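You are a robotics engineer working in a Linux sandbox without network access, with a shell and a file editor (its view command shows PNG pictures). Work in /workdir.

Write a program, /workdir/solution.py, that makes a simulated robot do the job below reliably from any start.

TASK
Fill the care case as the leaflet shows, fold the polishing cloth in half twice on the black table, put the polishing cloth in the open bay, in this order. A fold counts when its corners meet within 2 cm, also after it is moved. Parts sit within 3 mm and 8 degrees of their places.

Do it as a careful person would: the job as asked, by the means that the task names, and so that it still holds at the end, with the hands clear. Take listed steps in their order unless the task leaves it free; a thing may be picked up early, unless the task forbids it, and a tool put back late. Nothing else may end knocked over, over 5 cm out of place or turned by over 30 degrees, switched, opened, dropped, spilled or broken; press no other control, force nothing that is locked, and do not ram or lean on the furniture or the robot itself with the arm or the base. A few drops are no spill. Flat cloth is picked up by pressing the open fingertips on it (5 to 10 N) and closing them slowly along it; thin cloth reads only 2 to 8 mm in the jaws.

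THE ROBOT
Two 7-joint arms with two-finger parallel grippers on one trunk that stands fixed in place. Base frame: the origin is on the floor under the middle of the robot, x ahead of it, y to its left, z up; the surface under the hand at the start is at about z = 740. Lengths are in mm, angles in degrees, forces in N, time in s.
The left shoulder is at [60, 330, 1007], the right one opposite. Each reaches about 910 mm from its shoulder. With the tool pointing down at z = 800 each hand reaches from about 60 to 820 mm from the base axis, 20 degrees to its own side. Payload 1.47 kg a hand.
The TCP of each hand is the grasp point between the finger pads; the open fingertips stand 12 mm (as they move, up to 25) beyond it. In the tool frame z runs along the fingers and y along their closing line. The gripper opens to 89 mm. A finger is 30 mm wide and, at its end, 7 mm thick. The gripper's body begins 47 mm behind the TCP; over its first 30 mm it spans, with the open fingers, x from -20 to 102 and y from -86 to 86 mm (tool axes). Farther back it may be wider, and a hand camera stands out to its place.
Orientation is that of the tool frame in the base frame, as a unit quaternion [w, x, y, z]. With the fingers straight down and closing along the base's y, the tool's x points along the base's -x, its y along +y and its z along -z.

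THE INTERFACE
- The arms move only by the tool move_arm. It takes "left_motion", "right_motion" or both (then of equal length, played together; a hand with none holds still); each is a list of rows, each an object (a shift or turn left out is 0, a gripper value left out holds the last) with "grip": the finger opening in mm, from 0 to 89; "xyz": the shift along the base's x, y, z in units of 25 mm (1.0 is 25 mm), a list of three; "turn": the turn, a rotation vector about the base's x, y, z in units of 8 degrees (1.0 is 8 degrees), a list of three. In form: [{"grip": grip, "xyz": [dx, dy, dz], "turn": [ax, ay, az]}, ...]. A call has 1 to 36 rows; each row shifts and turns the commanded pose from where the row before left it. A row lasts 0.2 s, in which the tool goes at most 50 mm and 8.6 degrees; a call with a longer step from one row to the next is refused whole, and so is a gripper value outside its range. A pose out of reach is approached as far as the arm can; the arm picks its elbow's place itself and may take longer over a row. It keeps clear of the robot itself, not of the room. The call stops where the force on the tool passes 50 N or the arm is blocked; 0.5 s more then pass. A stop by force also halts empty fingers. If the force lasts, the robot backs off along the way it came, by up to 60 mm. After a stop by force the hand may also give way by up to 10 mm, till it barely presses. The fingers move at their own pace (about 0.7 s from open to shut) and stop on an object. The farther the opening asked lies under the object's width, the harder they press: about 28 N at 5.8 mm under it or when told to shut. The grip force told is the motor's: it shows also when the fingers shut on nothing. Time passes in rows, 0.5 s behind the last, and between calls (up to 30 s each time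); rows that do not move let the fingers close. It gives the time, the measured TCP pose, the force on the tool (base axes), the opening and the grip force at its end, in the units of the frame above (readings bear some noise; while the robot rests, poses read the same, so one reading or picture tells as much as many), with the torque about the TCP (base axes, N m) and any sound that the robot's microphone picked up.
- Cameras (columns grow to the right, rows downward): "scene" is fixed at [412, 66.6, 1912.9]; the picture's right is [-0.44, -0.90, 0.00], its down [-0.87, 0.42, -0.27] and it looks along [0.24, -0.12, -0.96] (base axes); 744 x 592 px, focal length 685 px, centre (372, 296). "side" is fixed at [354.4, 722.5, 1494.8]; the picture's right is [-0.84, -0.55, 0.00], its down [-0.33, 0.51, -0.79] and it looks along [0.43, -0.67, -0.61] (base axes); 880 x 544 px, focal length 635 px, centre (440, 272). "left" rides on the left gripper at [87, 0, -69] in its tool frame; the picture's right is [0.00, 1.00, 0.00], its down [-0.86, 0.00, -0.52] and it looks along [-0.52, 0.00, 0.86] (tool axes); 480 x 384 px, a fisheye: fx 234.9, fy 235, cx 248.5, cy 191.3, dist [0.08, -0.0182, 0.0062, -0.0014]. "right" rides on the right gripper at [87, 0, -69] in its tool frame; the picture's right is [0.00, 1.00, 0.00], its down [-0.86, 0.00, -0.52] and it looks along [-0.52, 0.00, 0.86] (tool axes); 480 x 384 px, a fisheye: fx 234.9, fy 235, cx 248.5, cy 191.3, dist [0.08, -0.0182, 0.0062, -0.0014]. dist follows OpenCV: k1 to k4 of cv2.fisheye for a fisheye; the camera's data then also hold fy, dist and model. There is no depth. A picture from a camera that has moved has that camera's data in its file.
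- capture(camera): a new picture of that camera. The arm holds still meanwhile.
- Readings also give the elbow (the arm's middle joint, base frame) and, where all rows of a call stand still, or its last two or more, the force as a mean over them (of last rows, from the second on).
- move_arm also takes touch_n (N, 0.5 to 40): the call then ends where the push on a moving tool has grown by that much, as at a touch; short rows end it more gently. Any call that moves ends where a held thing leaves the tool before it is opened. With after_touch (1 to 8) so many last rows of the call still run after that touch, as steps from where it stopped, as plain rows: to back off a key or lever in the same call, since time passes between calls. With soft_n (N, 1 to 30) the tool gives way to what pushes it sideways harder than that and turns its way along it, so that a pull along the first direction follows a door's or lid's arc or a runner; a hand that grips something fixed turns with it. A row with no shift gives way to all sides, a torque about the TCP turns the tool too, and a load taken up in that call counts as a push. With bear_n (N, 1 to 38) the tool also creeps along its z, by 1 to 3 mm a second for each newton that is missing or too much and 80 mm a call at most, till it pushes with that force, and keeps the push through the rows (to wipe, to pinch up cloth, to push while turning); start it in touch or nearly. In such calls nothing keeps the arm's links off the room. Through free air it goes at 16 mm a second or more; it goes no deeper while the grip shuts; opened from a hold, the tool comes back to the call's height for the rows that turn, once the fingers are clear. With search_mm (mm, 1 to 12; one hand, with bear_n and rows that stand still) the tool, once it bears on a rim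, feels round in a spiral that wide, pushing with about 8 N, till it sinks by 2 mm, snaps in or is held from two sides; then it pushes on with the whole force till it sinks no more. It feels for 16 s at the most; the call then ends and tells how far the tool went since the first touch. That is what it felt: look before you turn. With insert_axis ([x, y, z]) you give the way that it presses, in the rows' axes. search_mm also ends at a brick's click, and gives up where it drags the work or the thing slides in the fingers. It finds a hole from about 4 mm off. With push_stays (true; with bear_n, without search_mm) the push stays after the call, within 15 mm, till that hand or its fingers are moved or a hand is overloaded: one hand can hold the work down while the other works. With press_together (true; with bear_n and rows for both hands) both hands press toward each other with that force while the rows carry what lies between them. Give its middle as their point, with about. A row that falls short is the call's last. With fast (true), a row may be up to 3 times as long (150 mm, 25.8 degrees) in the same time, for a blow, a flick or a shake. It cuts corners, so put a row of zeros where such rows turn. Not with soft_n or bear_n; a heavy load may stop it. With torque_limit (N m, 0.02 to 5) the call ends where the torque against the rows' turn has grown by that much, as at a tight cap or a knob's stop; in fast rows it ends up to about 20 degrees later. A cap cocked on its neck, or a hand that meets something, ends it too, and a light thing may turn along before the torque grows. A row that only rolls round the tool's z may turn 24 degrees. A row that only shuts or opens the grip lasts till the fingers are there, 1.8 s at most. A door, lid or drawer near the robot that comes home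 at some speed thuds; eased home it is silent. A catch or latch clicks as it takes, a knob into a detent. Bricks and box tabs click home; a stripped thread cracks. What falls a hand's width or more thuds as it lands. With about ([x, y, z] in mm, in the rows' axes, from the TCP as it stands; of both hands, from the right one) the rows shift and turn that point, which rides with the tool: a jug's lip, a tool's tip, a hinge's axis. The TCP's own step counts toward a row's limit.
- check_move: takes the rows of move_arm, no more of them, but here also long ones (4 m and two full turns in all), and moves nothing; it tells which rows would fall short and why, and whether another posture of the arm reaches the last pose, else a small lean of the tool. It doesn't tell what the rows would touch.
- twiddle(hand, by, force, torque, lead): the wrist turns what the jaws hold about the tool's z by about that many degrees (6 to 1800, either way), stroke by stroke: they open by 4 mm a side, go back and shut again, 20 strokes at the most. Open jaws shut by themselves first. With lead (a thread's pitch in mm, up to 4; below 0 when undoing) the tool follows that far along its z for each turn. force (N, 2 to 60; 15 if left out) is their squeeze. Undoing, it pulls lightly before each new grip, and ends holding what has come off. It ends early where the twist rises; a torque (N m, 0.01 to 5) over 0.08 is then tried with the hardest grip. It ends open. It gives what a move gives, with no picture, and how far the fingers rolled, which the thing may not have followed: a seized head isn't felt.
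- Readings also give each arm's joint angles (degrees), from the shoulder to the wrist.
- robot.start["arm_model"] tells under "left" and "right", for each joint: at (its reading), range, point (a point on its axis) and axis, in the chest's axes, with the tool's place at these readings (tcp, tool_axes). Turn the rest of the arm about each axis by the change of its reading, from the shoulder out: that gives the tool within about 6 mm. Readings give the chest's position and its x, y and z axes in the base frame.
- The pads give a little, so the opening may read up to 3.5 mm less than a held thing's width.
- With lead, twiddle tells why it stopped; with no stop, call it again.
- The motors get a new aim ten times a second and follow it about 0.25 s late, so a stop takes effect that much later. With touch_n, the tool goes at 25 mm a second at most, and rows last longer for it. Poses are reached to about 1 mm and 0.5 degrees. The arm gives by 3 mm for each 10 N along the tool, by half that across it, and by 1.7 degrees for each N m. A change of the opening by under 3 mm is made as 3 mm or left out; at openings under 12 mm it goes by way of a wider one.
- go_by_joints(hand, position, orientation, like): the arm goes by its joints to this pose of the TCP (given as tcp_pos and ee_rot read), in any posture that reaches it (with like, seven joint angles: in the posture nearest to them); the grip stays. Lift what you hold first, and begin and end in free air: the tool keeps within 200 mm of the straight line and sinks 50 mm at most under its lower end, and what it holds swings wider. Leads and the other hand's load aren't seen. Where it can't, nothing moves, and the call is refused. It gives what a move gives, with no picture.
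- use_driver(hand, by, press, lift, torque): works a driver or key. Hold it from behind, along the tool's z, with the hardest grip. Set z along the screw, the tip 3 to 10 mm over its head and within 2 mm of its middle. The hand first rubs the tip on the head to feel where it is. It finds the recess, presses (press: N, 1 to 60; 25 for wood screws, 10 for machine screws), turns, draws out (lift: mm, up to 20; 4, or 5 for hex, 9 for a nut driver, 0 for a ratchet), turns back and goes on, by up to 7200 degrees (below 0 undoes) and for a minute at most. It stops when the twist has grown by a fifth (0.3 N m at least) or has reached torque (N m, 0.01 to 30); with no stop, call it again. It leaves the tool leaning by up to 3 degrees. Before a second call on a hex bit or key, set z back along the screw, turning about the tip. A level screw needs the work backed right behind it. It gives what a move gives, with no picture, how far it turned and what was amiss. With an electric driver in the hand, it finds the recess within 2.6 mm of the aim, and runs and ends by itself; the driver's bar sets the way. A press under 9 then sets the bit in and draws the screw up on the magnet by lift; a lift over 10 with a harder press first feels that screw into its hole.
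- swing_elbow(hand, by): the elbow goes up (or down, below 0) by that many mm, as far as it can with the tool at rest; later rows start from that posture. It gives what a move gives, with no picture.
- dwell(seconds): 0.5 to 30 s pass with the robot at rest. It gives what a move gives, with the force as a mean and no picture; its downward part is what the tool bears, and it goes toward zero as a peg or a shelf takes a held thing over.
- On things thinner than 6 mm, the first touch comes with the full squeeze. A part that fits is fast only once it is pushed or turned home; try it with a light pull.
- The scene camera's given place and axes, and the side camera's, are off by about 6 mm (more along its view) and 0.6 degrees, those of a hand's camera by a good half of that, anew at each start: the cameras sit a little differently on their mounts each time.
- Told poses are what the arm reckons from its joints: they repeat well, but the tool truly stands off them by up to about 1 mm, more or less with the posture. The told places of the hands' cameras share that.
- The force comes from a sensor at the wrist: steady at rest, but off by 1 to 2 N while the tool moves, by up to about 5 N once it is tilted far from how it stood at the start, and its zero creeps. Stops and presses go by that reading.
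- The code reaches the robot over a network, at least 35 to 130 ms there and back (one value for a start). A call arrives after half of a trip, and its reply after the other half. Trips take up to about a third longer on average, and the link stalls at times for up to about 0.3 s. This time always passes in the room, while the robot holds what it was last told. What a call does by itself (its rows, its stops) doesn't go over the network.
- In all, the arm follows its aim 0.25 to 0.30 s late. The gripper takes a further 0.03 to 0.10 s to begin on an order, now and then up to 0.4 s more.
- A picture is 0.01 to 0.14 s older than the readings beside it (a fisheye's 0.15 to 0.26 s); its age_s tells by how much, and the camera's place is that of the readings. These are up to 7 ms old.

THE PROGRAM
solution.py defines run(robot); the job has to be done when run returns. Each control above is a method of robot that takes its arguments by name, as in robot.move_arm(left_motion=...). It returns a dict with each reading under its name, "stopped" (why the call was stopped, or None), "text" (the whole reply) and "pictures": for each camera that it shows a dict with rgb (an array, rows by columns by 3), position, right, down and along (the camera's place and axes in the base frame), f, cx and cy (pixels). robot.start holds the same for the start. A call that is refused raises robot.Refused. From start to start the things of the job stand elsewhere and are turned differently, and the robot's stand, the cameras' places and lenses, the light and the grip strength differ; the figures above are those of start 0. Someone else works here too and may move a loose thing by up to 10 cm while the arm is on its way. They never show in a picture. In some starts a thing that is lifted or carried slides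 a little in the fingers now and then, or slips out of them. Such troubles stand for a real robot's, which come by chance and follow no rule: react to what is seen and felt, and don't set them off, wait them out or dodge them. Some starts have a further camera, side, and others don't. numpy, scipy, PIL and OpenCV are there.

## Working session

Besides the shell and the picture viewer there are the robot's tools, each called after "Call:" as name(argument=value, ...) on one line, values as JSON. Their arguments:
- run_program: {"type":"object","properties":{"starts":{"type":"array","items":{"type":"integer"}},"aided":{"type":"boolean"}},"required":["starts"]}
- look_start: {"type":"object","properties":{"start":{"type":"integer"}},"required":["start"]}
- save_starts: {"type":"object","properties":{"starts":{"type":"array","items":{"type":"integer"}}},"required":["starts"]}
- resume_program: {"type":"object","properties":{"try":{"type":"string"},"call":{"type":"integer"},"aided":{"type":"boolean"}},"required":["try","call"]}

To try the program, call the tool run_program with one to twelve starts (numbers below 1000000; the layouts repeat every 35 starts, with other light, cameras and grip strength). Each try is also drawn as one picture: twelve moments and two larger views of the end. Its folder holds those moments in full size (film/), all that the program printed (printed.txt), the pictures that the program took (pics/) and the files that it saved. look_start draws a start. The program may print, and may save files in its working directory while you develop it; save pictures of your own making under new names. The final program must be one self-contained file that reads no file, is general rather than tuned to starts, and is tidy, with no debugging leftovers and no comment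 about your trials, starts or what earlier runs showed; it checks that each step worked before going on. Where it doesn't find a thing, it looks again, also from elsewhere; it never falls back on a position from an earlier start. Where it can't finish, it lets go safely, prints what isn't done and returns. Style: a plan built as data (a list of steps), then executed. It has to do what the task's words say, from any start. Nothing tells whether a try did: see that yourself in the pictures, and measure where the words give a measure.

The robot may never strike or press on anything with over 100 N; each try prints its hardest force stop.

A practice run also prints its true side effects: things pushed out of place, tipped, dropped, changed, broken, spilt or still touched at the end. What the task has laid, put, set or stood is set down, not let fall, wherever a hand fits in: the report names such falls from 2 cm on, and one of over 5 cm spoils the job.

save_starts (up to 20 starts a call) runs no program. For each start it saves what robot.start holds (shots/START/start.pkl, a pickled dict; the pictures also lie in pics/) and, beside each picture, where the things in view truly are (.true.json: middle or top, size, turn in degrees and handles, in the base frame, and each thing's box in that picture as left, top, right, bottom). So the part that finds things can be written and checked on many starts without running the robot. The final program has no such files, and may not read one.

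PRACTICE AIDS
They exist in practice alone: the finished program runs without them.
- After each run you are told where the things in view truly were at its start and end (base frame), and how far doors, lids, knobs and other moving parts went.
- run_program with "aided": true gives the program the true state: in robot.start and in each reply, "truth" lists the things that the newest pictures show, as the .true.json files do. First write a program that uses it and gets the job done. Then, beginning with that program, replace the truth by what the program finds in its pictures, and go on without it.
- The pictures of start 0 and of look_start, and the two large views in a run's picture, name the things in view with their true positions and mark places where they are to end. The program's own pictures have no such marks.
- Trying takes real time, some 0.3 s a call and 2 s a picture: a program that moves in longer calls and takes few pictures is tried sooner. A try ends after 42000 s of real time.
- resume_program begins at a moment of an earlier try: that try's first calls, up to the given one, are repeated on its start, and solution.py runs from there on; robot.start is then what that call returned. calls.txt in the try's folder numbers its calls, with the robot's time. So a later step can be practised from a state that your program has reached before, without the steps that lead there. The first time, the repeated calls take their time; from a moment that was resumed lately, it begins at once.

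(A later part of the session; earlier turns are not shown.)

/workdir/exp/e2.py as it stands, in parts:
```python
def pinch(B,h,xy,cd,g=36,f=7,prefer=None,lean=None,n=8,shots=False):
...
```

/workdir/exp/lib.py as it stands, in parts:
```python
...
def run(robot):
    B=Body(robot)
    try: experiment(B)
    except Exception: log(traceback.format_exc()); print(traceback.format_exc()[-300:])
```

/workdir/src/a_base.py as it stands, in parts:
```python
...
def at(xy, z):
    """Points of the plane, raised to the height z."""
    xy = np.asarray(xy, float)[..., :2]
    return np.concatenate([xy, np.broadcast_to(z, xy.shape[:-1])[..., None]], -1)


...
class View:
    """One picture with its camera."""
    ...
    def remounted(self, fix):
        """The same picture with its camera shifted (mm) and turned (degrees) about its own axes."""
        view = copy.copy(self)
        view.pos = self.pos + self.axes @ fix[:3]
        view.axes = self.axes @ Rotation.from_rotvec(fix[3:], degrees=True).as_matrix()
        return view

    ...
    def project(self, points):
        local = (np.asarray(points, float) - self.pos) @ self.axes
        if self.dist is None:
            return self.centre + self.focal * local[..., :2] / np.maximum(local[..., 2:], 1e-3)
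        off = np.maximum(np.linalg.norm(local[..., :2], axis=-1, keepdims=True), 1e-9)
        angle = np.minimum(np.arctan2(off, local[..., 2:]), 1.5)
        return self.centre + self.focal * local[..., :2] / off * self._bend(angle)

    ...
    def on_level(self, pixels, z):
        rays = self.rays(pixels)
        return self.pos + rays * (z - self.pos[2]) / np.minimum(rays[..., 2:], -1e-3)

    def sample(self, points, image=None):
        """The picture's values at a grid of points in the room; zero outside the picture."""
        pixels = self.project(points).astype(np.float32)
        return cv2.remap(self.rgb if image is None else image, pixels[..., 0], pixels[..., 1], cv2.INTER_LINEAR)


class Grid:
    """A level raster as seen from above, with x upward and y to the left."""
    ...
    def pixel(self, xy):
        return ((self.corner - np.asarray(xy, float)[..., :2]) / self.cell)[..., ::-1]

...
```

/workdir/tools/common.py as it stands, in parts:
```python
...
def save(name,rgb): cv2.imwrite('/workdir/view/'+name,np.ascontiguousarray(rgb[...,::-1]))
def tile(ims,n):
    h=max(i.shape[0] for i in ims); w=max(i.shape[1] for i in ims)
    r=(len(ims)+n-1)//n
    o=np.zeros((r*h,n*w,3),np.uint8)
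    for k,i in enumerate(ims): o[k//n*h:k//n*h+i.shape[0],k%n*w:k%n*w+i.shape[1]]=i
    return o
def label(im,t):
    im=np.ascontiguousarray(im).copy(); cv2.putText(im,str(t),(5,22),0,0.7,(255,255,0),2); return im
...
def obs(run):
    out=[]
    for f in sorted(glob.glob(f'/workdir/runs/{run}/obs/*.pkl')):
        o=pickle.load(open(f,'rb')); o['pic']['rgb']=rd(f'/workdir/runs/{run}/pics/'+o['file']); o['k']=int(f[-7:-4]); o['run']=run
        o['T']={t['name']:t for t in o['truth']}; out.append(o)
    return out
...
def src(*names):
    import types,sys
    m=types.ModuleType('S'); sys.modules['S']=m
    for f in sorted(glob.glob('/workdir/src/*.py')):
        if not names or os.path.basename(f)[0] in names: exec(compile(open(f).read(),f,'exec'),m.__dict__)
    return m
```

Call:
run_program(starts=[1,36,71,106,4,39,74,109,31,66,101,136], aided=true)

```text
start 1: the program ran to its end; ended at 147 s after 67 calls; force stops 0; side effects: care cloth is still touched; picture: runs/006_start1/film.png
truly, at the start (base frame, mm): care case middle [668.0, -293.0, 760.0], turned 107.0 degrees; groove wash bottle middle [569.0, 278.0, 789.0], turned 128.0 degrees; stylus drops vial middle [530.0, 510.0, 770.0], turned -6.0 degrees; bubble level middle [627.0, 426.0, 756.0], turned 90.0 degrees; singles adapter middle [445.0, 291.0, 759.0], turned -22.0 degrees; tip putty pot middle [752.0, 194.0, 760.0], turned 25.0 degrees; groove brush middle [443.0, 471.0, 759.0], turned -10.0 degrees; polishing cloth middle [600.0, 55.0, 756.0], its own corners [[579.0, 166.0, 741.0], [599.0, 69.0, 741.0], [704.0, -52.0, 741.0], [492.0, 5.0, 741.0]], 30% lying open; black table top [750.0, -20.0, 740.0], turned -90.0 degrees; open bay top [727.0, -275.0, 748.0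], turned 107.0 degrees
truly, at the end (base frame, mm): care case middle [668.0, -293.0, 760.0], turned 107.0 degrees; groove wash bottle middle [430.0, 590.0, 789.0], turned 125.0 degrees; stylus drops vial middle [530.0, 510.0, 770.0], turned -6.0 degrees; bubble level middle [627.0, 426.0, 756.0], turned 90.0 degrees; singles adapter middle [437.0, 308.0, 759.0], turned -13.0 degrees; tip putty pot middle [560.0, 591.0, 760.0], turned 23.0 degrees; groove brush middle [443.0, 471.0, 759.0], turned -10.0 degrees; polishing cloth middle [465.0, 146.0, 802.0], its own corners [[441.0, 47.0, 961.0], [530.0, 76.0, 741.0], [450.0, 293.0, 769.0], [383.0, 86.0, 699.0]], 39% lying open; black table top [750.0, -20.0, 740.0], turned -90.0 degrees; open bay top [727.0, -275.0, 748.0], turned 107.0 degrees
^^^^^^^^^^^^^^^^^^^^^^^^^^^^^^^^^^^^^^^^^^^^^^^^^^^^^^^^^^^^^^
  File "solution.py", line 290, in move
    raise Trouble(stopped or f"the {short[0]} arm fell short of its aim")
<run_path>.Trouble: stopped in row 7 (left hand): the held thing left the tool; the commanded pose is now the measured one

start 36: the program ran to its end; ended at 249 s after 112 calls; force stops 0; side effects: none; picture: runs/006_start36/film.png
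truly, at the start (base frame, mm): care case middle [668.0, -293.0, 760.0], turned 107.0 degrees; groove wash bottle middle [569.0, 278.0, 789.0], turned 128.0 degrees; stylus drops vial middle [530.0, 510.0, 770.0], turned -6.0 degrees; bubble level middle [627.0, 426.0, 756.0], turned 90.0 degrees; singles adapter middle [445.0, 291.0, 759.0], turned -22.0 degrees; tip putty pot middle [752.0, 194.0, 760.0], turned 25.0 degrees; groove brush middle [443.0, 471.0, 759.0], turned -10.0 degrees; polishing cloth middle [600.0, 55.0, 756.0], its own corners [[579.0, 166.0, 741.0], [599.0, 69.0, 741.0], [704.0, -52.0, 741.0], [492.0, 5.0, 741.0]], 30% lying open; black table top [750.0, -20.0, 740.0], turned -90.0 degrees; open bay top [727.0, -275.0, 748.0], turned 107.0 degrees
truly, at the end (base frame, mm): care case middle [668.0, -293.0, 760.0], turned 107.0 degrees; groove wash bottle middle [430.0, 590.0, 789.0], turned 128.0 degrees; stylus drops vial middle [530.0, 510.0, 770.0], turned -6.0 degrees; bubble level middle [627.0, 426.0, 756.0], turned 90.0 degrees; singles adapter middle [495.0, 590.0, 759.0], turned -21.0 degrees; tip putty pot middle [560.0, 590.0, 760.0], turned 24.0 degrees; groove brush middle [443.0, 471.0, 759.0], turned -10.0 degrees; polishing cloth middle [548.0, 26.0, 748.0], its own corners [[651.0, -61.0, 741.0], [592.0, -26.0, 747.0], [528.0, 199.0, 741.0], [500.0, -79.0, 752.0]], 36% lying open; black table top [750.0, -20.0, 740.0], turned -90.0 degrees; open bay top [727.0, -275.0, 748.0], turned 107.0 degrees

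start 71: the program ran to its end; ended at 157 s after 63 calls; force stops 0; side effects: care cloth is still touched; picture: runs/006_start71/film.png
truly, at the start (base frame, mm): care case middle [669.0, -293.0, 760.0], turned 107.0 degrees; groove wash bottle middle [569.0, 278.0, 789.0], turned 128.0 degrees; stylus drops vial middle [530.0, 510.0, 770.0], turned -6.0 degrees; bubble level middle [627.0, 426.0, 756.0], turned 90.0 degrees; singles adapter middle [445.0, 291.0, 759.0], turned -22.0 degrees; tip putty pot middle [752.0, 194.0, 760.0], turned 25.0 degrees; groove brush middle [443.0, 471.0, 759.0], turned -10.0 degrees; polishing cloth middle [600.0, 55.0, 756.0], its own corners [[579.0, 166.0, 741.0], [599.0, 69.0, 741.0], [704.0, -52.0, 741.0], [492.0, 5.0, 741.0]], 30% lying open; black table top [750.0, -20.0, 740.0], turned -90.0 degrees; open bay top [727.0, -274.0, 748.0], turned 107.0 degrees
truly, at the end (base frame, mm): care case middle [669.0, -293.0, 760.0], turned 107.0 degrees; groove wash bottle middle [430.0, 590.0, 789.0], turned 128.0 degrees; stylus drops vial middle [530.0, 510.0, 770.0], turned -6.0 degrees; bubble level middle [627.0, 426.0, 756.0], turned 90.0 degrees; singles adapter middle [496.0, 589.0, 759.0], turned -20.0 degrees; tip putty pot middle [560.0, 591.0, 760.0], turned 24.0 degrees; groove brush middle [443.0, 471.0, 759.0], turned -10.0 degrees; polishing cloth middle [540.0, 291.0, 753.0], its own corners [[430.0, 239.0, 741.0], [662.0, 267.0, 765.0], [472.0, 392.0, 774.0], [471.0, 191.0, 741.0]], 38% lying open; black table top [750.0, -20.0, 740.0], turned -90.0 degrees; open bay top [727.0, -274.0, 748.0], turned 107.0 degrees
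^^^^^^^^^^^^^^^^^^^^^^^^^^^^^^^^^^^^^^^^^^^^^^^^^^^^^^^^^^^^^^^^^^^^^^^^^^^^^^^^^^^^^^^^^^^^^^^^^^^^^^^^^^^^^^^^^^^^^^^^^^^^^^^^^
  File "solution.py", line 290, in move
    raise Trouble(stopped or f"the {short[0]} arm fell short of its aim")
<run_path>.Trouble: the right arm fell short of its aim

start 106: the program ran to its end; ended at 212 s after 94 calls; force stops 0; side effects: none; picture: runs/006_start106/film.png
truly, at the start (base frame, mm): care case middle [669.0, -293.0, 760.0], turned 107.0 degrees; groove wash bottle middle [569.0, 278.0, 789.0], turned 128.0 degrees; stylus drops vial middle [530.0, 510.0, 770.0], turned -6.0 degrees; bubble level middle [627.0, 426.0, 756.0], turned 90.0 degrees; singles adapter middle [445.0, 291.0, 759.0], turned -22.0 degrees; tip putty pot middle [752.0, 194.0, 760.0], turned 25.0 degrees; groove brush middle [443.0, 471.0, 759.0], turned -10.0 degrees; polishing cloth middle [600.0, 55.0, 756.0], its own corners [[579.0, 166.0, 741.0], [599.0, 69.0, 741.0], [704.0, -52.0, 741.0], [492.0, 5.0, 741.0]], 30% lying open; black table top [750.0, -20.0, 740.0], turned -90.0 degrees; open bay top [727.0, -274.0, 748.0], turned 107.0 degrees
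truly, at the end (base frame, mm): care case middle [669.0, -293.0, 760.0], turned 107.0 degrees; groove wash bottle middle [430.0, 590.0, 789.0], turned 128.0 degrees; stylus drops vial middle [530.0, 510.0, 770.0], turned -6.0 degrees; bubble level middle [627.0, 426.0, 756.0], turned 90.0 degrees; singles adapter middle [450.0, 273.0, 759.0], turned -15.0 degrees; tip putty pot middle [559.0, 590.0, 760.0], turned 24.0 degrees; groove brush middle [443.0, 471.0, 759.0], turned -10.0 degrees; polishing cloth middle [548.0, 257.0, 753.0], its own corners [[501.0, 304.0, 766.0], [675.0, 273.0, 743.0], [566.0, 346.0, 741.0], [459.0, 191.0, 765.0]], 46% lying open; black table top [750.0, -20.0, 740.0], turned -90.0 degrees; open bay top [727.0, -274.0, 748.0], turned 107.0 degrees
] for h,P in Ps.items()},grip=g,speed=400,pressing=True)
                                                                 ~~~~^^^^^^^^^
  File "solution.py", line 376, in over
    Q=B.reaching(h,P.tip()+[0,0,z],P.yaw)
                   ^^^^^
AttributeError: 'NoneType' object has no attribute 'tip'

start 4: the program ran to its end; ended at 159 s after 66 calls; force stops 1, the hardest at 63 N; side effects: care cloth is still touched; picture: runs/006_start4/film.png
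truly, at the start (base frame, mm): care case middle [553.0, -411.0, 760.0], turned 54.0 degrees; groove wash bottle middle [396.0, 152.0, 789.0], turned 54.0 degrees; stylus drops vial middle [419.0, 318.0, 770.0], turned -127.0 degrees; bubble level middle [356.0, -14.0, 756.0], turned 114.0 degrees; singles adapter middle [640.0, 108.0, 759.0], turned -142.0 degrees; tip putty pot middle [377.0, 381.0, 760.0], turned 174.0 degrees; groove brush middle [574.0, 203.0, 759.0], turned -36.0 degrees; polishing cloth middle [500.0, 5.0, 756.0], its own corners [[479.0, 116.0, 741.0], [499.0, 19.0, 741.0], [604.0, -102.0, 741.0], [392.0, -45.0, 741.0]], 30% lying open; black table top [650.0, -70.0, 740.0], turned -90.0 degrees; open bay top [603.0, -447.0, 748.0], turned 54.0 degrees
truly, at the end (base frame, mm): care case middle [553.0, -411.0, 760.0], turned 54.0 degrees; groove wash bottle middle [330.0, 541.0, 789.0], turned 52.0 degrees; stylus drops vial middle [419.0, 318.0, 770.0], turned -127.0 degrees; bubble level middle [394.0, 540.0, 756.0], turned 117.0 degrees; singles adapter middle [460.0, 540.0, 759.0], turned -143.0 degrees; tip putty pot middle [377.0, 381.0, 760.0], turned 174.0 degrees; groove brush middle [523.0, 544.0, 759.0], turned -36.0 degrees; polishing cloth middle [416.0, 191.0, 748.0], its own corners [[335.0, 166.0, 742.0], [562.0, 186.0, 749.0], [454.0, 212.0, 741.0], [263.0, 218.0, 726.0]], 53% lying open; black table top [650.0, -70.0, 740.0], turned -90.0 degrees; open bay top [603.0, -447.0, 748.0], turned 54.0 degrees
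^^^^^^^^^^^^^^^^^^^^^^^^^^^^^^^^^^^^^^^^^^^^^^^^^^^^^^^^^^^^^^^^^^^^^^^^^^^^^^^^^^^^^^^^^^^^^^^^^^^^^^^^^^^^^^^^^^^^^^^^^^^^^^^^^
  File "solution.py", line 290, in move
    raise Trouble(stopped or f"the {short[0]} arm fell short of its aim")
<run_path>.Trouble: the right arm fell short of its aim

start 39: the program ran to its end; ended at 184 s after 80 calls; force stops 0; side effects: care adapter on the floor; care cloth is still touched; picture: runs/006_start39/film.png
truly, at the start (base frame, mm): care case middle [553.0, -411.0, 760.0], turned 54.0 degrees; groove wash bottle middle [396.0, 152.0, 789.0], turned 54.0 degrees; stylus drops vial middle [419.0, 318.0, 770.0], turned -127.0 degrees; bubble level middle [356.0, -14.0, 756.0], turned 114.0 degrees; singles adapter middle [640.0, 108.0, 759.0], turned -142.0 degrees; tip putty pot middle [376.0, 382.0, 760.0], turned 174.0 degrees; groove brush middle [574.0, 203.0, 759.0], turned -36.0 degrees; polishing cloth middle [500.0, 5.0, 756.0], its own corners [[479.0, 116.0, 741.0], [499.0, 19.0, 741.0], [604.0, -102.0, 741.0], [392.0, -45.0, 741.0]], 30% lying open; black table top [650.0, -70.0, 740.0], turned -90.0 degrees; open bay top [603.0, -447.0, 748.0], turned 54.0 degrees
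truly, at the end (base frame, mm): care case middle [553.0, -411.0, 760.0], turned 54.0 degrees; groove wash bottle middle [329.0, 540.0, 789.0], turned 52.0 degrees; stylus drops vial middle [419.0, 318.0, 770.0], turned -127.0 degrees; bubble level middle [395.0, 540.0, 756.0], turned 114.0 degrees; singles adapter middle [510.0, 661.0, 19.0], turned -146.0 degrees; tip putty pot middle [376.0, 382.0, 760.0], turned 174.0 degrees; groove brush middle [525.0, 539.0, 759.0], turned -36.0 degrees; polishing cloth middle [442.0, -147.0, 752.0], its own corners [[363.0, -210.0, 741.0], [449.0, -148.0, 741.0], [375.0, -176.0, 757.0], [560.0, -165.0, 753.0]], 35% lying open; black table top [650.0, -70.0, 740.0], turned -90.0 degrees; open bay top [603.0, -447.0, 748.0], turned 54.0 degrees
^^^^^^^^^^^^^^^^^^^^^^^^^^^^^^^^^^^^^^^^^^^^^^^^^^^^^^^^^^^^^^^^^^^^^^^^^^^^^^^^^^^^^^^^^^^^^^^^^^^^^^^^^^^^^^^^^^^^^^^^^^^^^^^^^
  File "solution.py", line 290, in move
    raise Trouble(stopped or f"the {short[0]} arm fell short of its aim")
<run_path>.Trouble: the right arm fell short of its aim

start 74: the program ran to its end; ended at 135 s after 58 calls; force stops 0; side effects: care cloth is still touched; picture: runs/006_start74/film.png
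truly, at the start (base frame, mm): care case middle [553.0, -411.0, 760.0], turned 54.0 degrees; groove wash bottle middle [396.0, 152.0, 789.0], turned 54.0 degrees; stylus drops vial middle [419.0, 318.0, 770.0], turned -127.0 degrees; bubble level middle [356.0, -14.0, 756.0], turned 114.0 degrees; singles adapter middle [640.0, 108.0, 759.0], turned -142.0 degrees; tip putty pot middle [377.0, 381.0, 760.0], turned 174.0 degrees; groove brush middle [574.0, 203.0, 759.0], turned -36.0 degrees; polishing cloth middle [500.0, 5.0, 756.0], its own corners [[479.0, 116.0, 741.0], [499.0, 19.0, 741.0], [604.0, -102.0, 741.0], [392.0, -45.0, 741.0]], 30% lying open; black table top [650.0, -70.0, 740.0], turned -90.0 degrees; open bay top [603.0, -447.0, 748.0], turned 54.0 degrees
truly, at the end (base frame, mm): care case middle [553.0, -411.0, 760.0], turned 54.0 degrees; groove wash bottle middle [331.0, 540.0, 789.0], turned 53.0 degrees; stylus drops vial middle [425.0, 369.0, 751.0], turned 159.0 degrees; bubble level middle [395.0, 541.0, 756.0], turned 114.0 degrees; singles adapter middle [463.0, 540.0, 759.0], turned -143.0 degrees; tip putty pot middle [377.0, 381.0, 760.0], turned 174.0 degrees; groove brush middle [663.0, 200.0, 759.0], turned 0.0 degrees; polishing cloth middle [442.0, 249.0, 752.0], its own corners [[348.0, 244.0, 741.0], [555.0, 278.0, 753.0], [377.0, 310.0, 763.0], [475.0, 167.0, 741.0]], 36% lying open; black table top [650.0, -70.0, 740.0], turned -90.0 degrees; open bay top [603.0, -447.0, 748.0], turned 54.0 degrees
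^^^^^^^^^^^^^^^^^^^^^^^^^^^^^^^^^^^^^^^^^^^^^^^^^^^^^^^^^^^^^^^^^^^^^^^^^^^^^^^^^^^^^^^^^^^^^^^^^^^^^^^^^^^^^^^^^^^^^^^^^^^^^^^^^
  File "solution.py", line 290, in move
    raise Trouble(stopped or f"the {short[0]} arm fell short of its aim")
<run_path>.Trouble: the right arm fell short of its aim

start 109: the program ran to its end; ended at 205 s after 92 calls; force stops 0; side effects: none; picture: runs/006_start109/film.png
truly, at the start (base frame, mm): care case middle [553.0, -411.0, 760.0], turned 54.0 degrees; groove wash bottle middle [396.0, 152.0, 789.0], turned 54.0 degrees; stylus drops vial middle [419.0, 318.0, 770.0], turned -127.0 degrees; bubble level middle [356.0, -14.0, 756.0], turned 114.0 degrees; singles adapter middle [640.0, 108.0, 759.0], turned -142.0 degrees; tip putty pot middle [377.0, 381.0, 760.0], turned 174.0 degrees; groove brush middle [574.0, 203.0, 759.0], turned -36.0 degrees; polishing cloth middle [500.0, 5.0, 756.0], its own corners [[479.0, 116.0, 741.0], [499.0, 19.0, 741.0], [604.0, -102.0, 741.0], [392.0, -45.0, 741.0]], 30% lying open; black table top [650.0, -70.0, 740.0], turned -90.0 degrees; open bay top [603.0, -447.0, 748.0], turned 54.0 degrees; care kit leaflet middle [873.0, 38.0, 873.0], turned -96.0 degrees
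truly, at the end (base frame, mm): care case middle [553.0, -411.0, 760.0], turned 54.0 degrees; groove wash bottle middle [330.0, 540.0, 789.0], turned 53.0 degrees; stylus drops vial middle [447.0, 317.0, 751.0], turned -96.0 degrees; bubble level middle [357.0, -10.0, 756.0], turned 122.0 degrees; singles adapter middle [460.0, 541.0, 759.0], turned -143.0 degrees; tip putty pot middle [377.0, 381.0, 760.0], turned 174.0 degrees; groove brush middle [545.0, 383.0, 759.0], turned -46.0 degrees; polishing cloth middle [457.0, 267.0, 752.0], its own corners [[380.0, 310.0, 761.0], [583.0, 270.0, 742.0], [385.0, 318.0, 748.0], [490.0, 277.0, 741.0]], 39% lying open; black table top [650.0, -70.0, 740.0], turned -90.0 degrees; open bay top [603.0, -447.0, 748.0], turned 54.0 degrees; care kit leaflet middle [873.0, 38.0, 873.0], turned -96.0 degrees
^^^^^^^^^^^^^^^^^^^^^^^^^^^^^^^^^^^^^^^^^^^^^^^^^^^^^^^^^^^^^^^^^^^^^^^^^^^^^^^^^^^^^^^^^^^^^^^^^^^^^^^^^^^^^^^^^^^^^^^^^^^^^^^^^^
  File "solution.py", line 290, in move
    raise Trouble(stopped or f"the {short[0]} arm fell short of its aim")
<run_path>.Trouble: the left arm fell short of its aim

start 31: the program ran to its end; ended at 258 s after 110 calls; force stops 0; side effects: care cloth is still touched; picture: runs/006_start31/film.png
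truly, at the start (base frame, mm): care case middle [632.0, -393.0, 760.0], turned 153.0 degrees; groove wash bottle middle [508.0, 139.0, 789.0], turned 90.0 degrees; stylus drops vial middle [702.0, -60.0, 770.0], turned -84.0 degrees; bubble level middle [653.0, 209.0, 756.0], turned -126.0 degrees; singles adapter middle [500.0, 333.0, 759.0], turned 95.0 degrees; tip putty pot middle [451.0, 169.0, 760.0], turned -33.0 degrees; groove brush middle [693.0, 453.0, 759.0], turned -144.0 degrees; polishing cloth middle [600.0, 5.0, 756.0], its own corners [[579.0, 116.0, 741.0], [599.0, 19.0, 741.0], [704.0, -102.0, 741.0], [492.0, -45.0, 741.0]], 30% lying open; black table top [750.0, -70.0, 740.0], turned -90.0 degrees; open bay top [660.0, -339.0, 748.0], turned 153.0 degrees
truly, at the end (base frame, mm): care case middle [632.0, -393.0, 760.0], turned 153.0 degrees; groove wash bottle middle [430.0, 541.0, 789.0], turned 90.0 degrees; stylus drops vial middle [499.0, 539.0, 770.0], turned -85.0 degrees; bubble level middle [560.0, 540.0, 756.0], turned -126.0 degrees; singles adapter middle [500.0, 333.0, 759.0], turned 95.0 degrees; tip putty pot middle [626.0, 541.0, 760.0], turned -34.0 degrees; groove brush middle [693.0, 453.0, 759.0], turned -144.0 degrees; polishing cloth middle [610.0, 64.0, 743.0], its own corners [[651.0, -75.0, 755.0], [695.0, 197.0, 743.0], [465.0, 207.0, 741.0], [487.0, -81.0, 741.0]], 76% lying open; black table top [750.0, -70.0, 740.0], turned -90.0 degrees; open bay top [660.0, -339.0, 748.0], turned 153.0 degrees; care kit leaflet middle [931.0, 40.0, 873.0], turned -85.0 degrees
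far=fold1(B,g,inx,iny,along,lean_end=le)
             ~~~~~^^^^^^^^^^^^^^^^^^^^^^^^^^^^^^^
  File "solution.py", line 445, in fold1
    if not do_pinch(B,Ps,g,f,lift=12): raise Trouble('fold1 pinch')
                                       ^^^^^^^^^^^^^^^^^^^^^^^^^^^^
<run_path>.Trouble: fold1 pinch

start 66: the program ran to its end; ended at 166 s after 74 calls; force stops 0; side effects: care cloth is still touched; picture: runs/006_start66/film.png
truly, at the start (base frame, mm): care case middle [632.0, -393.0, 760.0], turned 153.0 degrees; groove wash bottle middle [508.0, 139.0, 789.0], turned 90.0 degrees; stylus drops vial middle [702.0, -60.0, 770.0], turned -84.0 degrees; bubble level middle [653.0, 209.0, 756.0], turned -126.0 degrees; singles adapter middle [500.0, 333.0, 759.0], turned 95.0 degrees; tip putty pot middle [451.0, 169.0, 760.0], turned -33.0 degrees; groove brush middle [693.0, 453.0, 759.0], turned -144.0 degrees; polishing cloth middle [600.0, 5.0, 756.0], its own corners [[579.0, 116.0, 741.0], [599.0, 19.0, 741.0], [704.0, -102.0, 741.0], [492.0, -45.0, 741.0]], 30% lying open; black table top [750.0, -70.0, 740.0], turned -90.0 degrees; open bay top [660.0, -338.0, 748.0], turned 153.0 degrees
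truly, at the end (base frame, mm): care case middle [632.0, -393.0, 760.0], turned 153.0 degrees; groove wash bottle middle [430.0, 540.0, 789.0], turned 90.0 degrees; stylus drops vial middle [498.0, 539.0, 770.0], turned -85.0 degrees; bubble level middle [560.0, 541.0, 756.0], turned -126.0 degrees; singles adapter middle [500.0, 333.0, 759.0], turned 95.0 degrees; tip putty pot middle [626.0, 541.0, 760.0], turned -34.0 degrees; groove brush middle [693.0, 453.0, 759.0], turned -144.0 degrees; polishing cloth middle [646.0, 107.0, 745.0], its own corners [[738.0, 252.0, 745.0], [568.0, 181.0, 747.0], [636.0, -100.0, 745.0], [570.0, 61.0, 741.0]], 46% lying open; black table top [750.0, -70.0, 740.0], turned -90.0 degrees; open bay top [660.0, -338.0, 748.0], turned 153.0 degrees; care kit leaflet middle [931.0, 41.0, 873.0], turned -85.0 degrees
^^^^^^^^^^^^^^^^^^^^^^^^^^^^^^^^^^^^^^^^^^^^^^^^^^^^^^^^^^^^^^^^^^^^^^^^^^^^^^^^^^^^^^^^^^^^^^^^^^^^^^^^^^^^^^^^^^^^^^^^^^^^^^^^^
  File "solution.py", line 290, in move
    raise Trouble(stopped or f"the {short[0]} arm fell short of its aim")
<run_path>.Trouble: the right arm fell short of its aim

start 101: the program ran to its end; ended at 260 s after 111 calls; force stops 0; side effects: care cloth is still touched; picture: runs/006_start101/film.png
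truly, at the start (base frame, mm): care case middle [632.0, -393.0, 760.0], turned 153.0 degrees; groove wash bottle middle [508.0, 139.0, 789.0], turned 90.0 degrees; stylus drops vial middle [702.0, -60.0, 770.0], turned -84.0 degrees; bubble level middle [653.0, 209.0, 756.0], turned -126.0 degrees; singles adapter middle [500.0, 333.0, 759.0], turned 95.0 degrees; tip putty pot middle [451.0, 169.0, 760.0], turned -33.0 degrees; groove brush middle [693.0, 453.0, 759.0], turned -144.0 degrees; polishing cloth middle [600.0, 5.0, 756.0], its own corners [[579.0, 116.0, 741.0], [599.0, 19.0, 741.0], [704.0, -102.0, 741.0], [492.0, -45.0, 741.0]], 30% lying open; black table top [750.0, -70.0, 740.0], turned -90.0 degrees; open bay top [660.0, -339.0, 748.0], turned 153.0 degrees
truly, at the end (base frame, mm): care case middle [632.0, -393.0, 760.0], turned 153.0 degrees; groove wash bottle middle [430.0, 540.0, 789.0], turned 90.0 degrees; stylus drops vial middle [499.0, 539.0, 770.0], turned -85.0 degrees; bubble level middle [561.0, 540.0, 756.0], turned -126.0 degrees; singles adapter middle [500.0, 333.0, 759.0], turned 95.0 degrees; tip putty pot middle [625.0, 541.0, 760.0], turned -34.0 degrees; groove brush middle [693.0, 453.0, 759.0], turned -144.0 degrees; polishing cloth middle [534.0, 49.0, 744.0], its own corners [[464.0, -85.0, 745.0], [470.0, 171.0, 744.0], [443.0, 186.0, 741.0], [478.0, -107.0, 741.0]], 50% lying open; black table top [750.0, -70.0, 740.0], turned -90.0 degrees; open bay top [660.0, -339.0, 748.0], turned 153.0 degrees
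old1
    B.move(paths,speed=150)
    ~~~~~~^^^^^^^^^^^^^^^^^
  File "solution.py", line 290, in move
    raise Trouble(stopped or f"the {short[0]} arm fell short of its aim")
<run_path>.Trouble: stopped in row 12 (right hand): the held thing left the tool; the commanded pose is now the measured one

start 136: the program ran to its end; ended at 131 s after 64 calls; force stops 0; side effects: none; picture: runs/006_start136/film.png
truly, at the start (base frame, mm): care case middle [632.0, -393.0, 760.0], turned 153.0 degrees; groove wash bottle middle [508.0, 139.0, 789.0], turned 90.0 degrees; stylus drops vial middle [702.0, -60.0, 770.0], turned -84.0 degrees; bubble level middle [653.0, 209.0, 756.0], turned -126.0 degrees; singles adapter middle [500.0, 333.0, 759.0], turned 95.0 degrees; tip putty pot middle [451.0, 169.0, 760.0], turned -33.0 degrees; groove brush middle [693.0, 453.0, 759.0], turned -144.0 degrees; polishing cloth middle [600.0, 5.0, 756.0], its own corners [[579.0, 116.0, 741.0], [599.0, 19.0, 741.0], [704.0, -102.0, 741.0], [492.0, -45.0, 741.0]], 30% lying open; black table top [750.0, -70.0, 740.0], turned -90.0 degrees; open bay top [660.0, -339.0, 748.0], turned 153.0 degrees
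truly, at the end (base frame, mm): care case middle [632.0, -393.0, 760.0], turned 153.0 degrees; groove wash bottle middle [430.0, 541.0, 789.0], turned 90.0 degrees; stylus drops vial middle [499.0, 538.0, 770.0], turned -85.0 degrees; bubble level middle [561.0, 541.0, 756.0], turned -126.0 degrees; singles adapter middle [500.0, 333.0, 759.0], turned 95.0 degrees; tip putty pot middle [626.0, 541.0, 760.0], turned -33.0 degrees; groove brush middle [693.0, 453.0, 759.0], turned -144.0 degrees; polishing cloth middle [489.0, -18.0, 751.0], its own corners [[442.0, -94.0, 741.0], [572.0, 43.0, 763.0], [522.0, -26.0, 758.0], [477.0, -76.0, 746.0]], 21% lying open; black table top [750.0, -70.0, 740.0], turned -90.0 degrees; open bay top [660.0, -339.0, 748.0], turned 153.0 degrees
```

```bash
cd /workdir; for r in runs/006_*; do echo "== $r"; grep -E "STRETCH|LAID|SIDES|FOLD|VAR|left the tool" $r/log.txt | grep -v "^ *File\|Trouble" | sed -E 's/F\[[^]]*\]//g; s/the commanded pose is now the measured one.*//; s/\[\[.*\]\]//' | cut -c1-110 | tr '\n' '|' ; echo; done
```

```text
== runs/006_start1
  [16.6 r42] clear_parts l [459.4, 372.8, 928.9] y-6 l0  g31.2 stopped in row 4 (left hand): the held thing le|clear stopped in row 4 (left hand): the held thing left the tool; |STRETCH 256.5|LAID  0.93|SIDES [276, 295, 276, 280] [407, 390]|STRETCH 397.0|LAID  0.38|SIDES [120, 251, 231, 141] [179, 136]|  [146.8 r1276] hang_lay l [459.0, 231.0, 976.0] y52 l0  g0.0 r [452.1, 79.1, 975.3] y48 l0  g2.4 stopped in r|
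== runs/006_start101
  [57.2 r229] do_pinch l [677.7, -73.5, 786.6] y-46 l8  g0.4 stopped in row 4 (left hand): the held thing left|stopped in row 4 (left hand): the held thing left the tool; |STRETCH 260.3|LAID  0.96|SIDES [282, 294, 307, 281] [424, 399]|STRETCH 227.89999999999998|LAID  0.82|SIDES [207, 284, 220, 292] [363, 354]|STRETCH 219.70000000000002|LAID  0.83|SIDES [209, 291, 225, 281] [374, 343]|STRETCH 226.0|LAID  0.81|SIDES [195, 277, 235, 293] [348, 364]|VAR 10 30 10 26 False 0|  [260.4 r2067] fold1 l [457.6, 159.9, 777.5] y-3 l0  g2.4 r [480.2, -79.4, 777.8] y-3 l0  g0.0 stopped in row|
== runs/006_start106
  [17.0 r44] clear_parts l [466.5, 416.5, 929.5] y-6 l0  g30.7 stopped in row 4 (left hand): the held thing le|clear stopped in row 4 (left hand): the held thing left the tool; |STRETCH 255.7|LAID  0.94|SIDES [265, 295, 266, 269] [399, 375]|STRETCH 221.60000000000002|LAID  0.78|SIDES [190, 280, 207, 295] [358, 340]|STRETCH 228.39999999999998|LAID  0.83|SIDES [223, 293, 202, 274] [358, 350]|STRETCH 397.0|LAID  0.46|SIDES [121, 178, 131, 190] [81, 232]|VAR 3 30 12 26 False 40|
== runs/006_start109
  [17.8 r47] clear_parts l [362.3, 70.4, 928.6] y-49 l0  g36.1 stopped in row 4 (left hand): the held thing le|clear stopped in row 4 (left hand): the held thing left the tool; |  [33.8 r92] clear_parts l [526.9, 524.7, 925.8] y-36 l0  g19.8 heard: thud stopped in row 6 (left hand): the |clear stopped in row 6 (left hand): the held thing left the tool; |STRETCH 258.1|LAID  0.91|SIDES [270, 268, 279, 274] [392, 380]|STRETCH 239.2|LAID  0.74|SIDES [201, 276, 219, 273] [353, 339]|STRETCH 214.60000000000002|LAID  0.72|SIDES [185, 275, 217, 277] [350, 332]|STRETCH 397.0|LAID  0.39|SIDES [117, 208, 204, 113] [16, 93]|VAR 7 30 12 26 False 40|
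== runs/006_start136
  [52.7 r216] do_pinch l [678.1, -73.9, 787.7] y-46 l8  g0.0 stopped in row 4 (left hand): the held thing left|stopped in row 4 (left hand): the held thing left the tool; |STRETCH 260.3|LAID  0.98|SIDES [298, 293, 308, 287] [424, 415]|VAR 11 30 12 26 False 40|FOLD1  763.0|FOLD2 [190, 85, 68, 40, 106, 153]  0.21 788.0|
== runs/006_start31
  [50.4 r189] do_pinch l [678.4, -73.9, 786.4] y-46 l8  g0.0 stopped in row 4 (left hand): the held thing left|stopped in row 4 (left hand): the held thing left the tool; |STRETCH 246.79999999999998|LAID  0.97|SIDES [293, 293, 307, 284] [425, 407]|STRETCH 231.4|LAID  0.87|SIDES [256, 277, 228, 295] [394, 354]|STRETCH 225.3|LAID  0.83|SIDES [226, 290, 221, 276] [368, 353]|STRETCH 220.1|LAID  0.81|SIDES [198, 270, 235, 290] [355, 352]|VAR 8 30 26 16 True 0|
== runs/006_start36
STRETCH 256.4|LAID  0.94|SIDES [264, 295, 273, 263] [404, 368]|STRETCH 222.70000000000002|LAID  0.79|SIDES [180, 281, 206, 285] [352, 331]|STRETCH 208.8|LAID  0.78|SIDES [199, 292, 225, 266] [370, 326]|STRETCH 219.8|LAID  0.78|SIDES [186, 278, 209, 286] [353, 335]|VAR 1 40 31 16 True 0|FOLD1  762.0|FOLD2 [69, 234, 280, 152, 288, 106]  0.36 778.0|
== runs/006_start39
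  [31.3 r88] clear_parts l [459.9, 540.9, 783.7] y-21 l0  g30.8 heard: thud, thud stopped in row 10 (left hand|clear stopped in row 10 (left hand): the held thing left the tool; |STRETCH 255.60000000000002|LAID  0.93|SIDES [276, 292, 271, 281] [402, 391]|STRETCH 225.89999999999998|LAID  0.78|SIDES [203, 263, 226, 294] [362, 339]|  [154.7 r1205] do_pinch r [380.0, -40.8, 766.7] y-45 l0  g2.4 stopped in row 6 (left hand): the held thing le|STRETCH 397.0|LAID  0.39|SIDES [210, 107, 101, 214] [32, 119]|
== runs/006_start4
STRETCH 257.4|LAID  0.95|SIDES [266, 294, 272, 266] [403, 373]|STRETCH 242.3|LAID  0.54|SIDES [117, 228, 126, 200] [117, 324]|
== runs/006_start66
  [51.7 r215] do_pinch l [678.8, -74.0, 786.3] y-46 l8  g0.7 stopped in row 4 (left hand): the held thing left|stopped in row 4 (left hand): the held thing left the tool; |STRETCH 397.0|LAID  0.35|SIDES [243, 118, 207, 210] [182, 149]|STRETCH 303.4|LAID  0.47|SIDES [261, 195, 293, 208] [376, 98]|
== runs/006_start71
STRETCH 258.6|LAID  0.93|SIDES [262, 295, 265, 264] [398, 369]|STRETCH 397.0|LAID  0.4|SIDES [50, 241, 234, 207] [182, 212]|  [154.9 r1303] do_pinch r [461.2, 253.0, 787.0] y-65 l0  g0.0 stopped in row 4 (right hand): the held thing l|stopped in row 4 (right hand): the held thing left the tool; |
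== runs/006_start74
STRETCH 242.0|LAID  0.9|SIDES [262, 295, 259, 266] [383, 383]|STRETCH 397.0|LAID  0.34|SIDES [146, 218, 223, 204] [86, 143]|
```

```bash
cd /workdir
sed -i 's/; print(traceback.format_exc()\[-300:\])//' exp/lib.py
cat >> tools/common.py <<'E'
def top(S,o,half=220,cell=1.0,z=743,centre=None,mark=True,gamma=.8):
    v=S.View(o['pic']); c=o['T'].get('polishing cloth')
    if o.get('mount') is not None: v=v.remounted(o['mount'])
    g=S.Grid(centre if centre is not None else c['centre'],half,cell)
    im=v.sample(S.at(g.xy,z)); im=((im/255.)**gamma*255).astype(np.uint8)
    if mark and c:
        for i,p in enumerate(c['own_corners']):
            u=g.pixel(v.on_level(v.project(p),z)).astype(int); cv2.circle(im,tuple(u.tolist()),4,(0,255,255),1); cv2.putText(im,str(i),tuple((u+5).tolist()),0,.4,(0,255,255))
    return label(im,f"{o['run'].split('start')[1]}:{o['k']} {o['tag']}")
E
cd tools; python3 -c "
from common import *
S=src(); ims=[]
for r in ('006_start136','006_start101','006_start36'):
    ims+=[top(S,o,200,1.15) for o in obs(r) if o['cam']=='scene' and o['tag'] in('laid','fold1','fold2')][:6 if r[-3:]!='101' else 3]
save('a.png',tile(ims,6))
"; grep -E "FOLD1|fold1|fold2|do_pinch" ../runs/006_start136/log.txt | tail -19 | sed 's/stopped in row.*got//' | cut -c1-235;  grep -E "hang_lay" ../runs/006_start71/log.txt | sed 's/stopped in row.*got//' | cut -c1-230 | sed -n '1,2p;7,8p'
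```

```text
  [100.3 r680] do_pinch l [726.0, 157.7, 766.7] y-2 l0 F[0.8, 0.0, 6.2] g2.3  [[433, -106, 744], [430, 187, 744], [738, 170, 741], [736, -93, 741]] 0.96
  [101.6 r694] do_pinch r [715.1, -77.3, 766.3] y-2 l0 F[0.0, -0.3, 0.9] g29.6  [[433, -106, 744], [430, 187, 744], [738, 171, 741], [738, -93, 741]] 0.96
  [104.2 r721] do_pinch r [716.7, -74.9, 765.6] y-2 l1 F[-1.3, 0.8, 6.8] g2.3  [[433, -106, 744], [430, 187, 744], [739, 170, 741], [741, -76, 741]] 0.94
  [105.4 r733] do_pinch l [725.8, 158.3, 779.2] y-2 l0 F[-0.1, -0.1, -0.1] g1.6  [[433, -106, 744], [431, 187, 744], [739, 165, 746], [741, -76, 741]] 0.94
  [106.6 r744] do_pinch r [714.5, -77.6, 770.9] y-2 l0 F[-0.2, 0.2, -0.1] g2.3  [[433, -106, 744], [431, 187, 744], [739, 165, 746], [739, -79, 745]] 0.94
  [110.6 r786] fold1 l [428.1, 160.0, 772.8] y-3 l40 F[-0.6, 0.0, 5.2] g1.6 r [426.5, -79.0, 772.7] y-3 l40 F[-1.3, 2.4, 1.7] g2.3  [[431, -106, 741], [431, 187, 741], [461, 157, 748], [462, -81, 769]] 0.4
  [112.5 r810] fold1 l [428.1, 159.9, 773.5] y-3 l40 F[-0.6, 0.2, -0.3] g24.8 r [426.4, -78.9, 773.4] y-3 l40 F[-1.4, 1.0, -2.4] g24.4  [[430, -106, 742], [432, 188, 741], [464, 172, 746], [465, -88, 763]] 0.41
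  [115.3 r824] fold1 l [329.2, 430.7, 997.7] y20 l1 F[0.2, 0.0, 0.0] g24.8 r [329.3, -430.6, 998.0] y-20 l0 F[-0.1, 0.0, -0.2] g24.4  [[431, -106, 742], [431, 188, 741], [465, 173, 747], [469, -87, 745]] 0.41
  pic 5 scene fold1
FOLD1 [[34, -15, 6], [38, 19, 3]] moved [[1, 1], [2, 0]] 763.0
  [117.6 r835] do_pinch l [518.3, 147.8, 772.7] y0 l0 F[0.1, 0.0, 0.2] g39.6  [[431, -106, 742], [434, 188, 741], [467, 173, 746], [469, -86, 745]] 0.42
  [118.8 r846] do_pinch l [518.6, 147.8, 767.2] y0 l0 F[0.3, -0.1, 1.7] g39.6  [[431, -106, 742], [434, 188, 741], [467, 173, 746], [469, -86, 745]] 0.42
  [122.0 r883] do_pinch l [520.4, 146.8, 767.0] y0 l1 F[0.7, 0.1, 8.8] g2.0  [[443, -96, 742], [447, 191, 741], [471, 180, 752], [481, -73, 745]] 0.39
  [123.2 r901] do_pinch l [518.1, 147.4, 774.6] y0 l1 F[0.0, 0.0, 0.1] g2.0  [[443, -96, 742], [444, 192, 741], [470, 182, 755], [481, -73, 745]] 0.4
  [126.2 r940] fold2 l [520.1, -61.6, 780.3] y0 l0 F[0.0, 0.3, 1.1] g2.0  [[442, -94, 741], [572, 34, 770], [520, -28, 755], [477, -76, 745]] 0.21
  [127.3 r953] fold2 l [520.1, -61.9, 780.6] y0 l0 F[0.0, 0.1, 0.3] g30.0  [[442, -94, 741], [571, 39, 767], [522, -23, 758], [477, -75, 745]] 0.21
  [130.5 r967] fold2 l [329.9, 430.5, 999.4] y20 l0 F[0.2, 0.0, -0.1] g30.0  [[442, -94, 741], [572, 43, 763], [522, -26, 758], [477, -76, 746]] 0.21
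  pic 7 scene fold2
  pic 8 side fold2
  [64.4 r481] hang_lay l [454.3, 154.3, 1084.1] y96 l0 F[0.2, 0.2, 0.0] g2.8 r [454.4, -34.4, 1083.7] y11 l0 F[0.4, -0.3, 0.0] g2.8  [[388, -77, 813], [444, 154, 791], [456, 156, 1041], [460, -41, 1038]] 0.18
  [67.0 r515] hang_lay l [454.8, 191.0, 1084.1] y96 l1 F[0.4, -1.7, -0.1] g2.8 r [454.6, -70.6, 1084.0] y11 l0 F[0.3, 1.7, 0.1] g2.8  [[418, -98, 809], [435, 176, 791], [460, 193, 1043], [460, -76, 1037]] 0.17
  [77.0 r603] hang_lay l [329.3, 430.2, 999.5] y20 l0 F[0.3, 0.0, 0.1] g30.1 r [329.2, -430.7, 999.4] y-20 l0 F[0.6, -0.2, 0.3] g29.7  [[436, -117, 741], [429, 178, 744], [694, 186, 741], [695, -78, 741]] 0.93
  [104.8 r873] hang_lay l [454.8, 172.1, 1084.5] y49 l0 F[0.1, 0.2, -0.1] g2.8 r [455.0, -51.5, 1085.2] y-43 l0 F[0.5, 0.4, 0.2] g0.7  [[464, 117, 831], [445, 177, 1042], [424, 242, 817], [519, 79, 741]] 0.2
```

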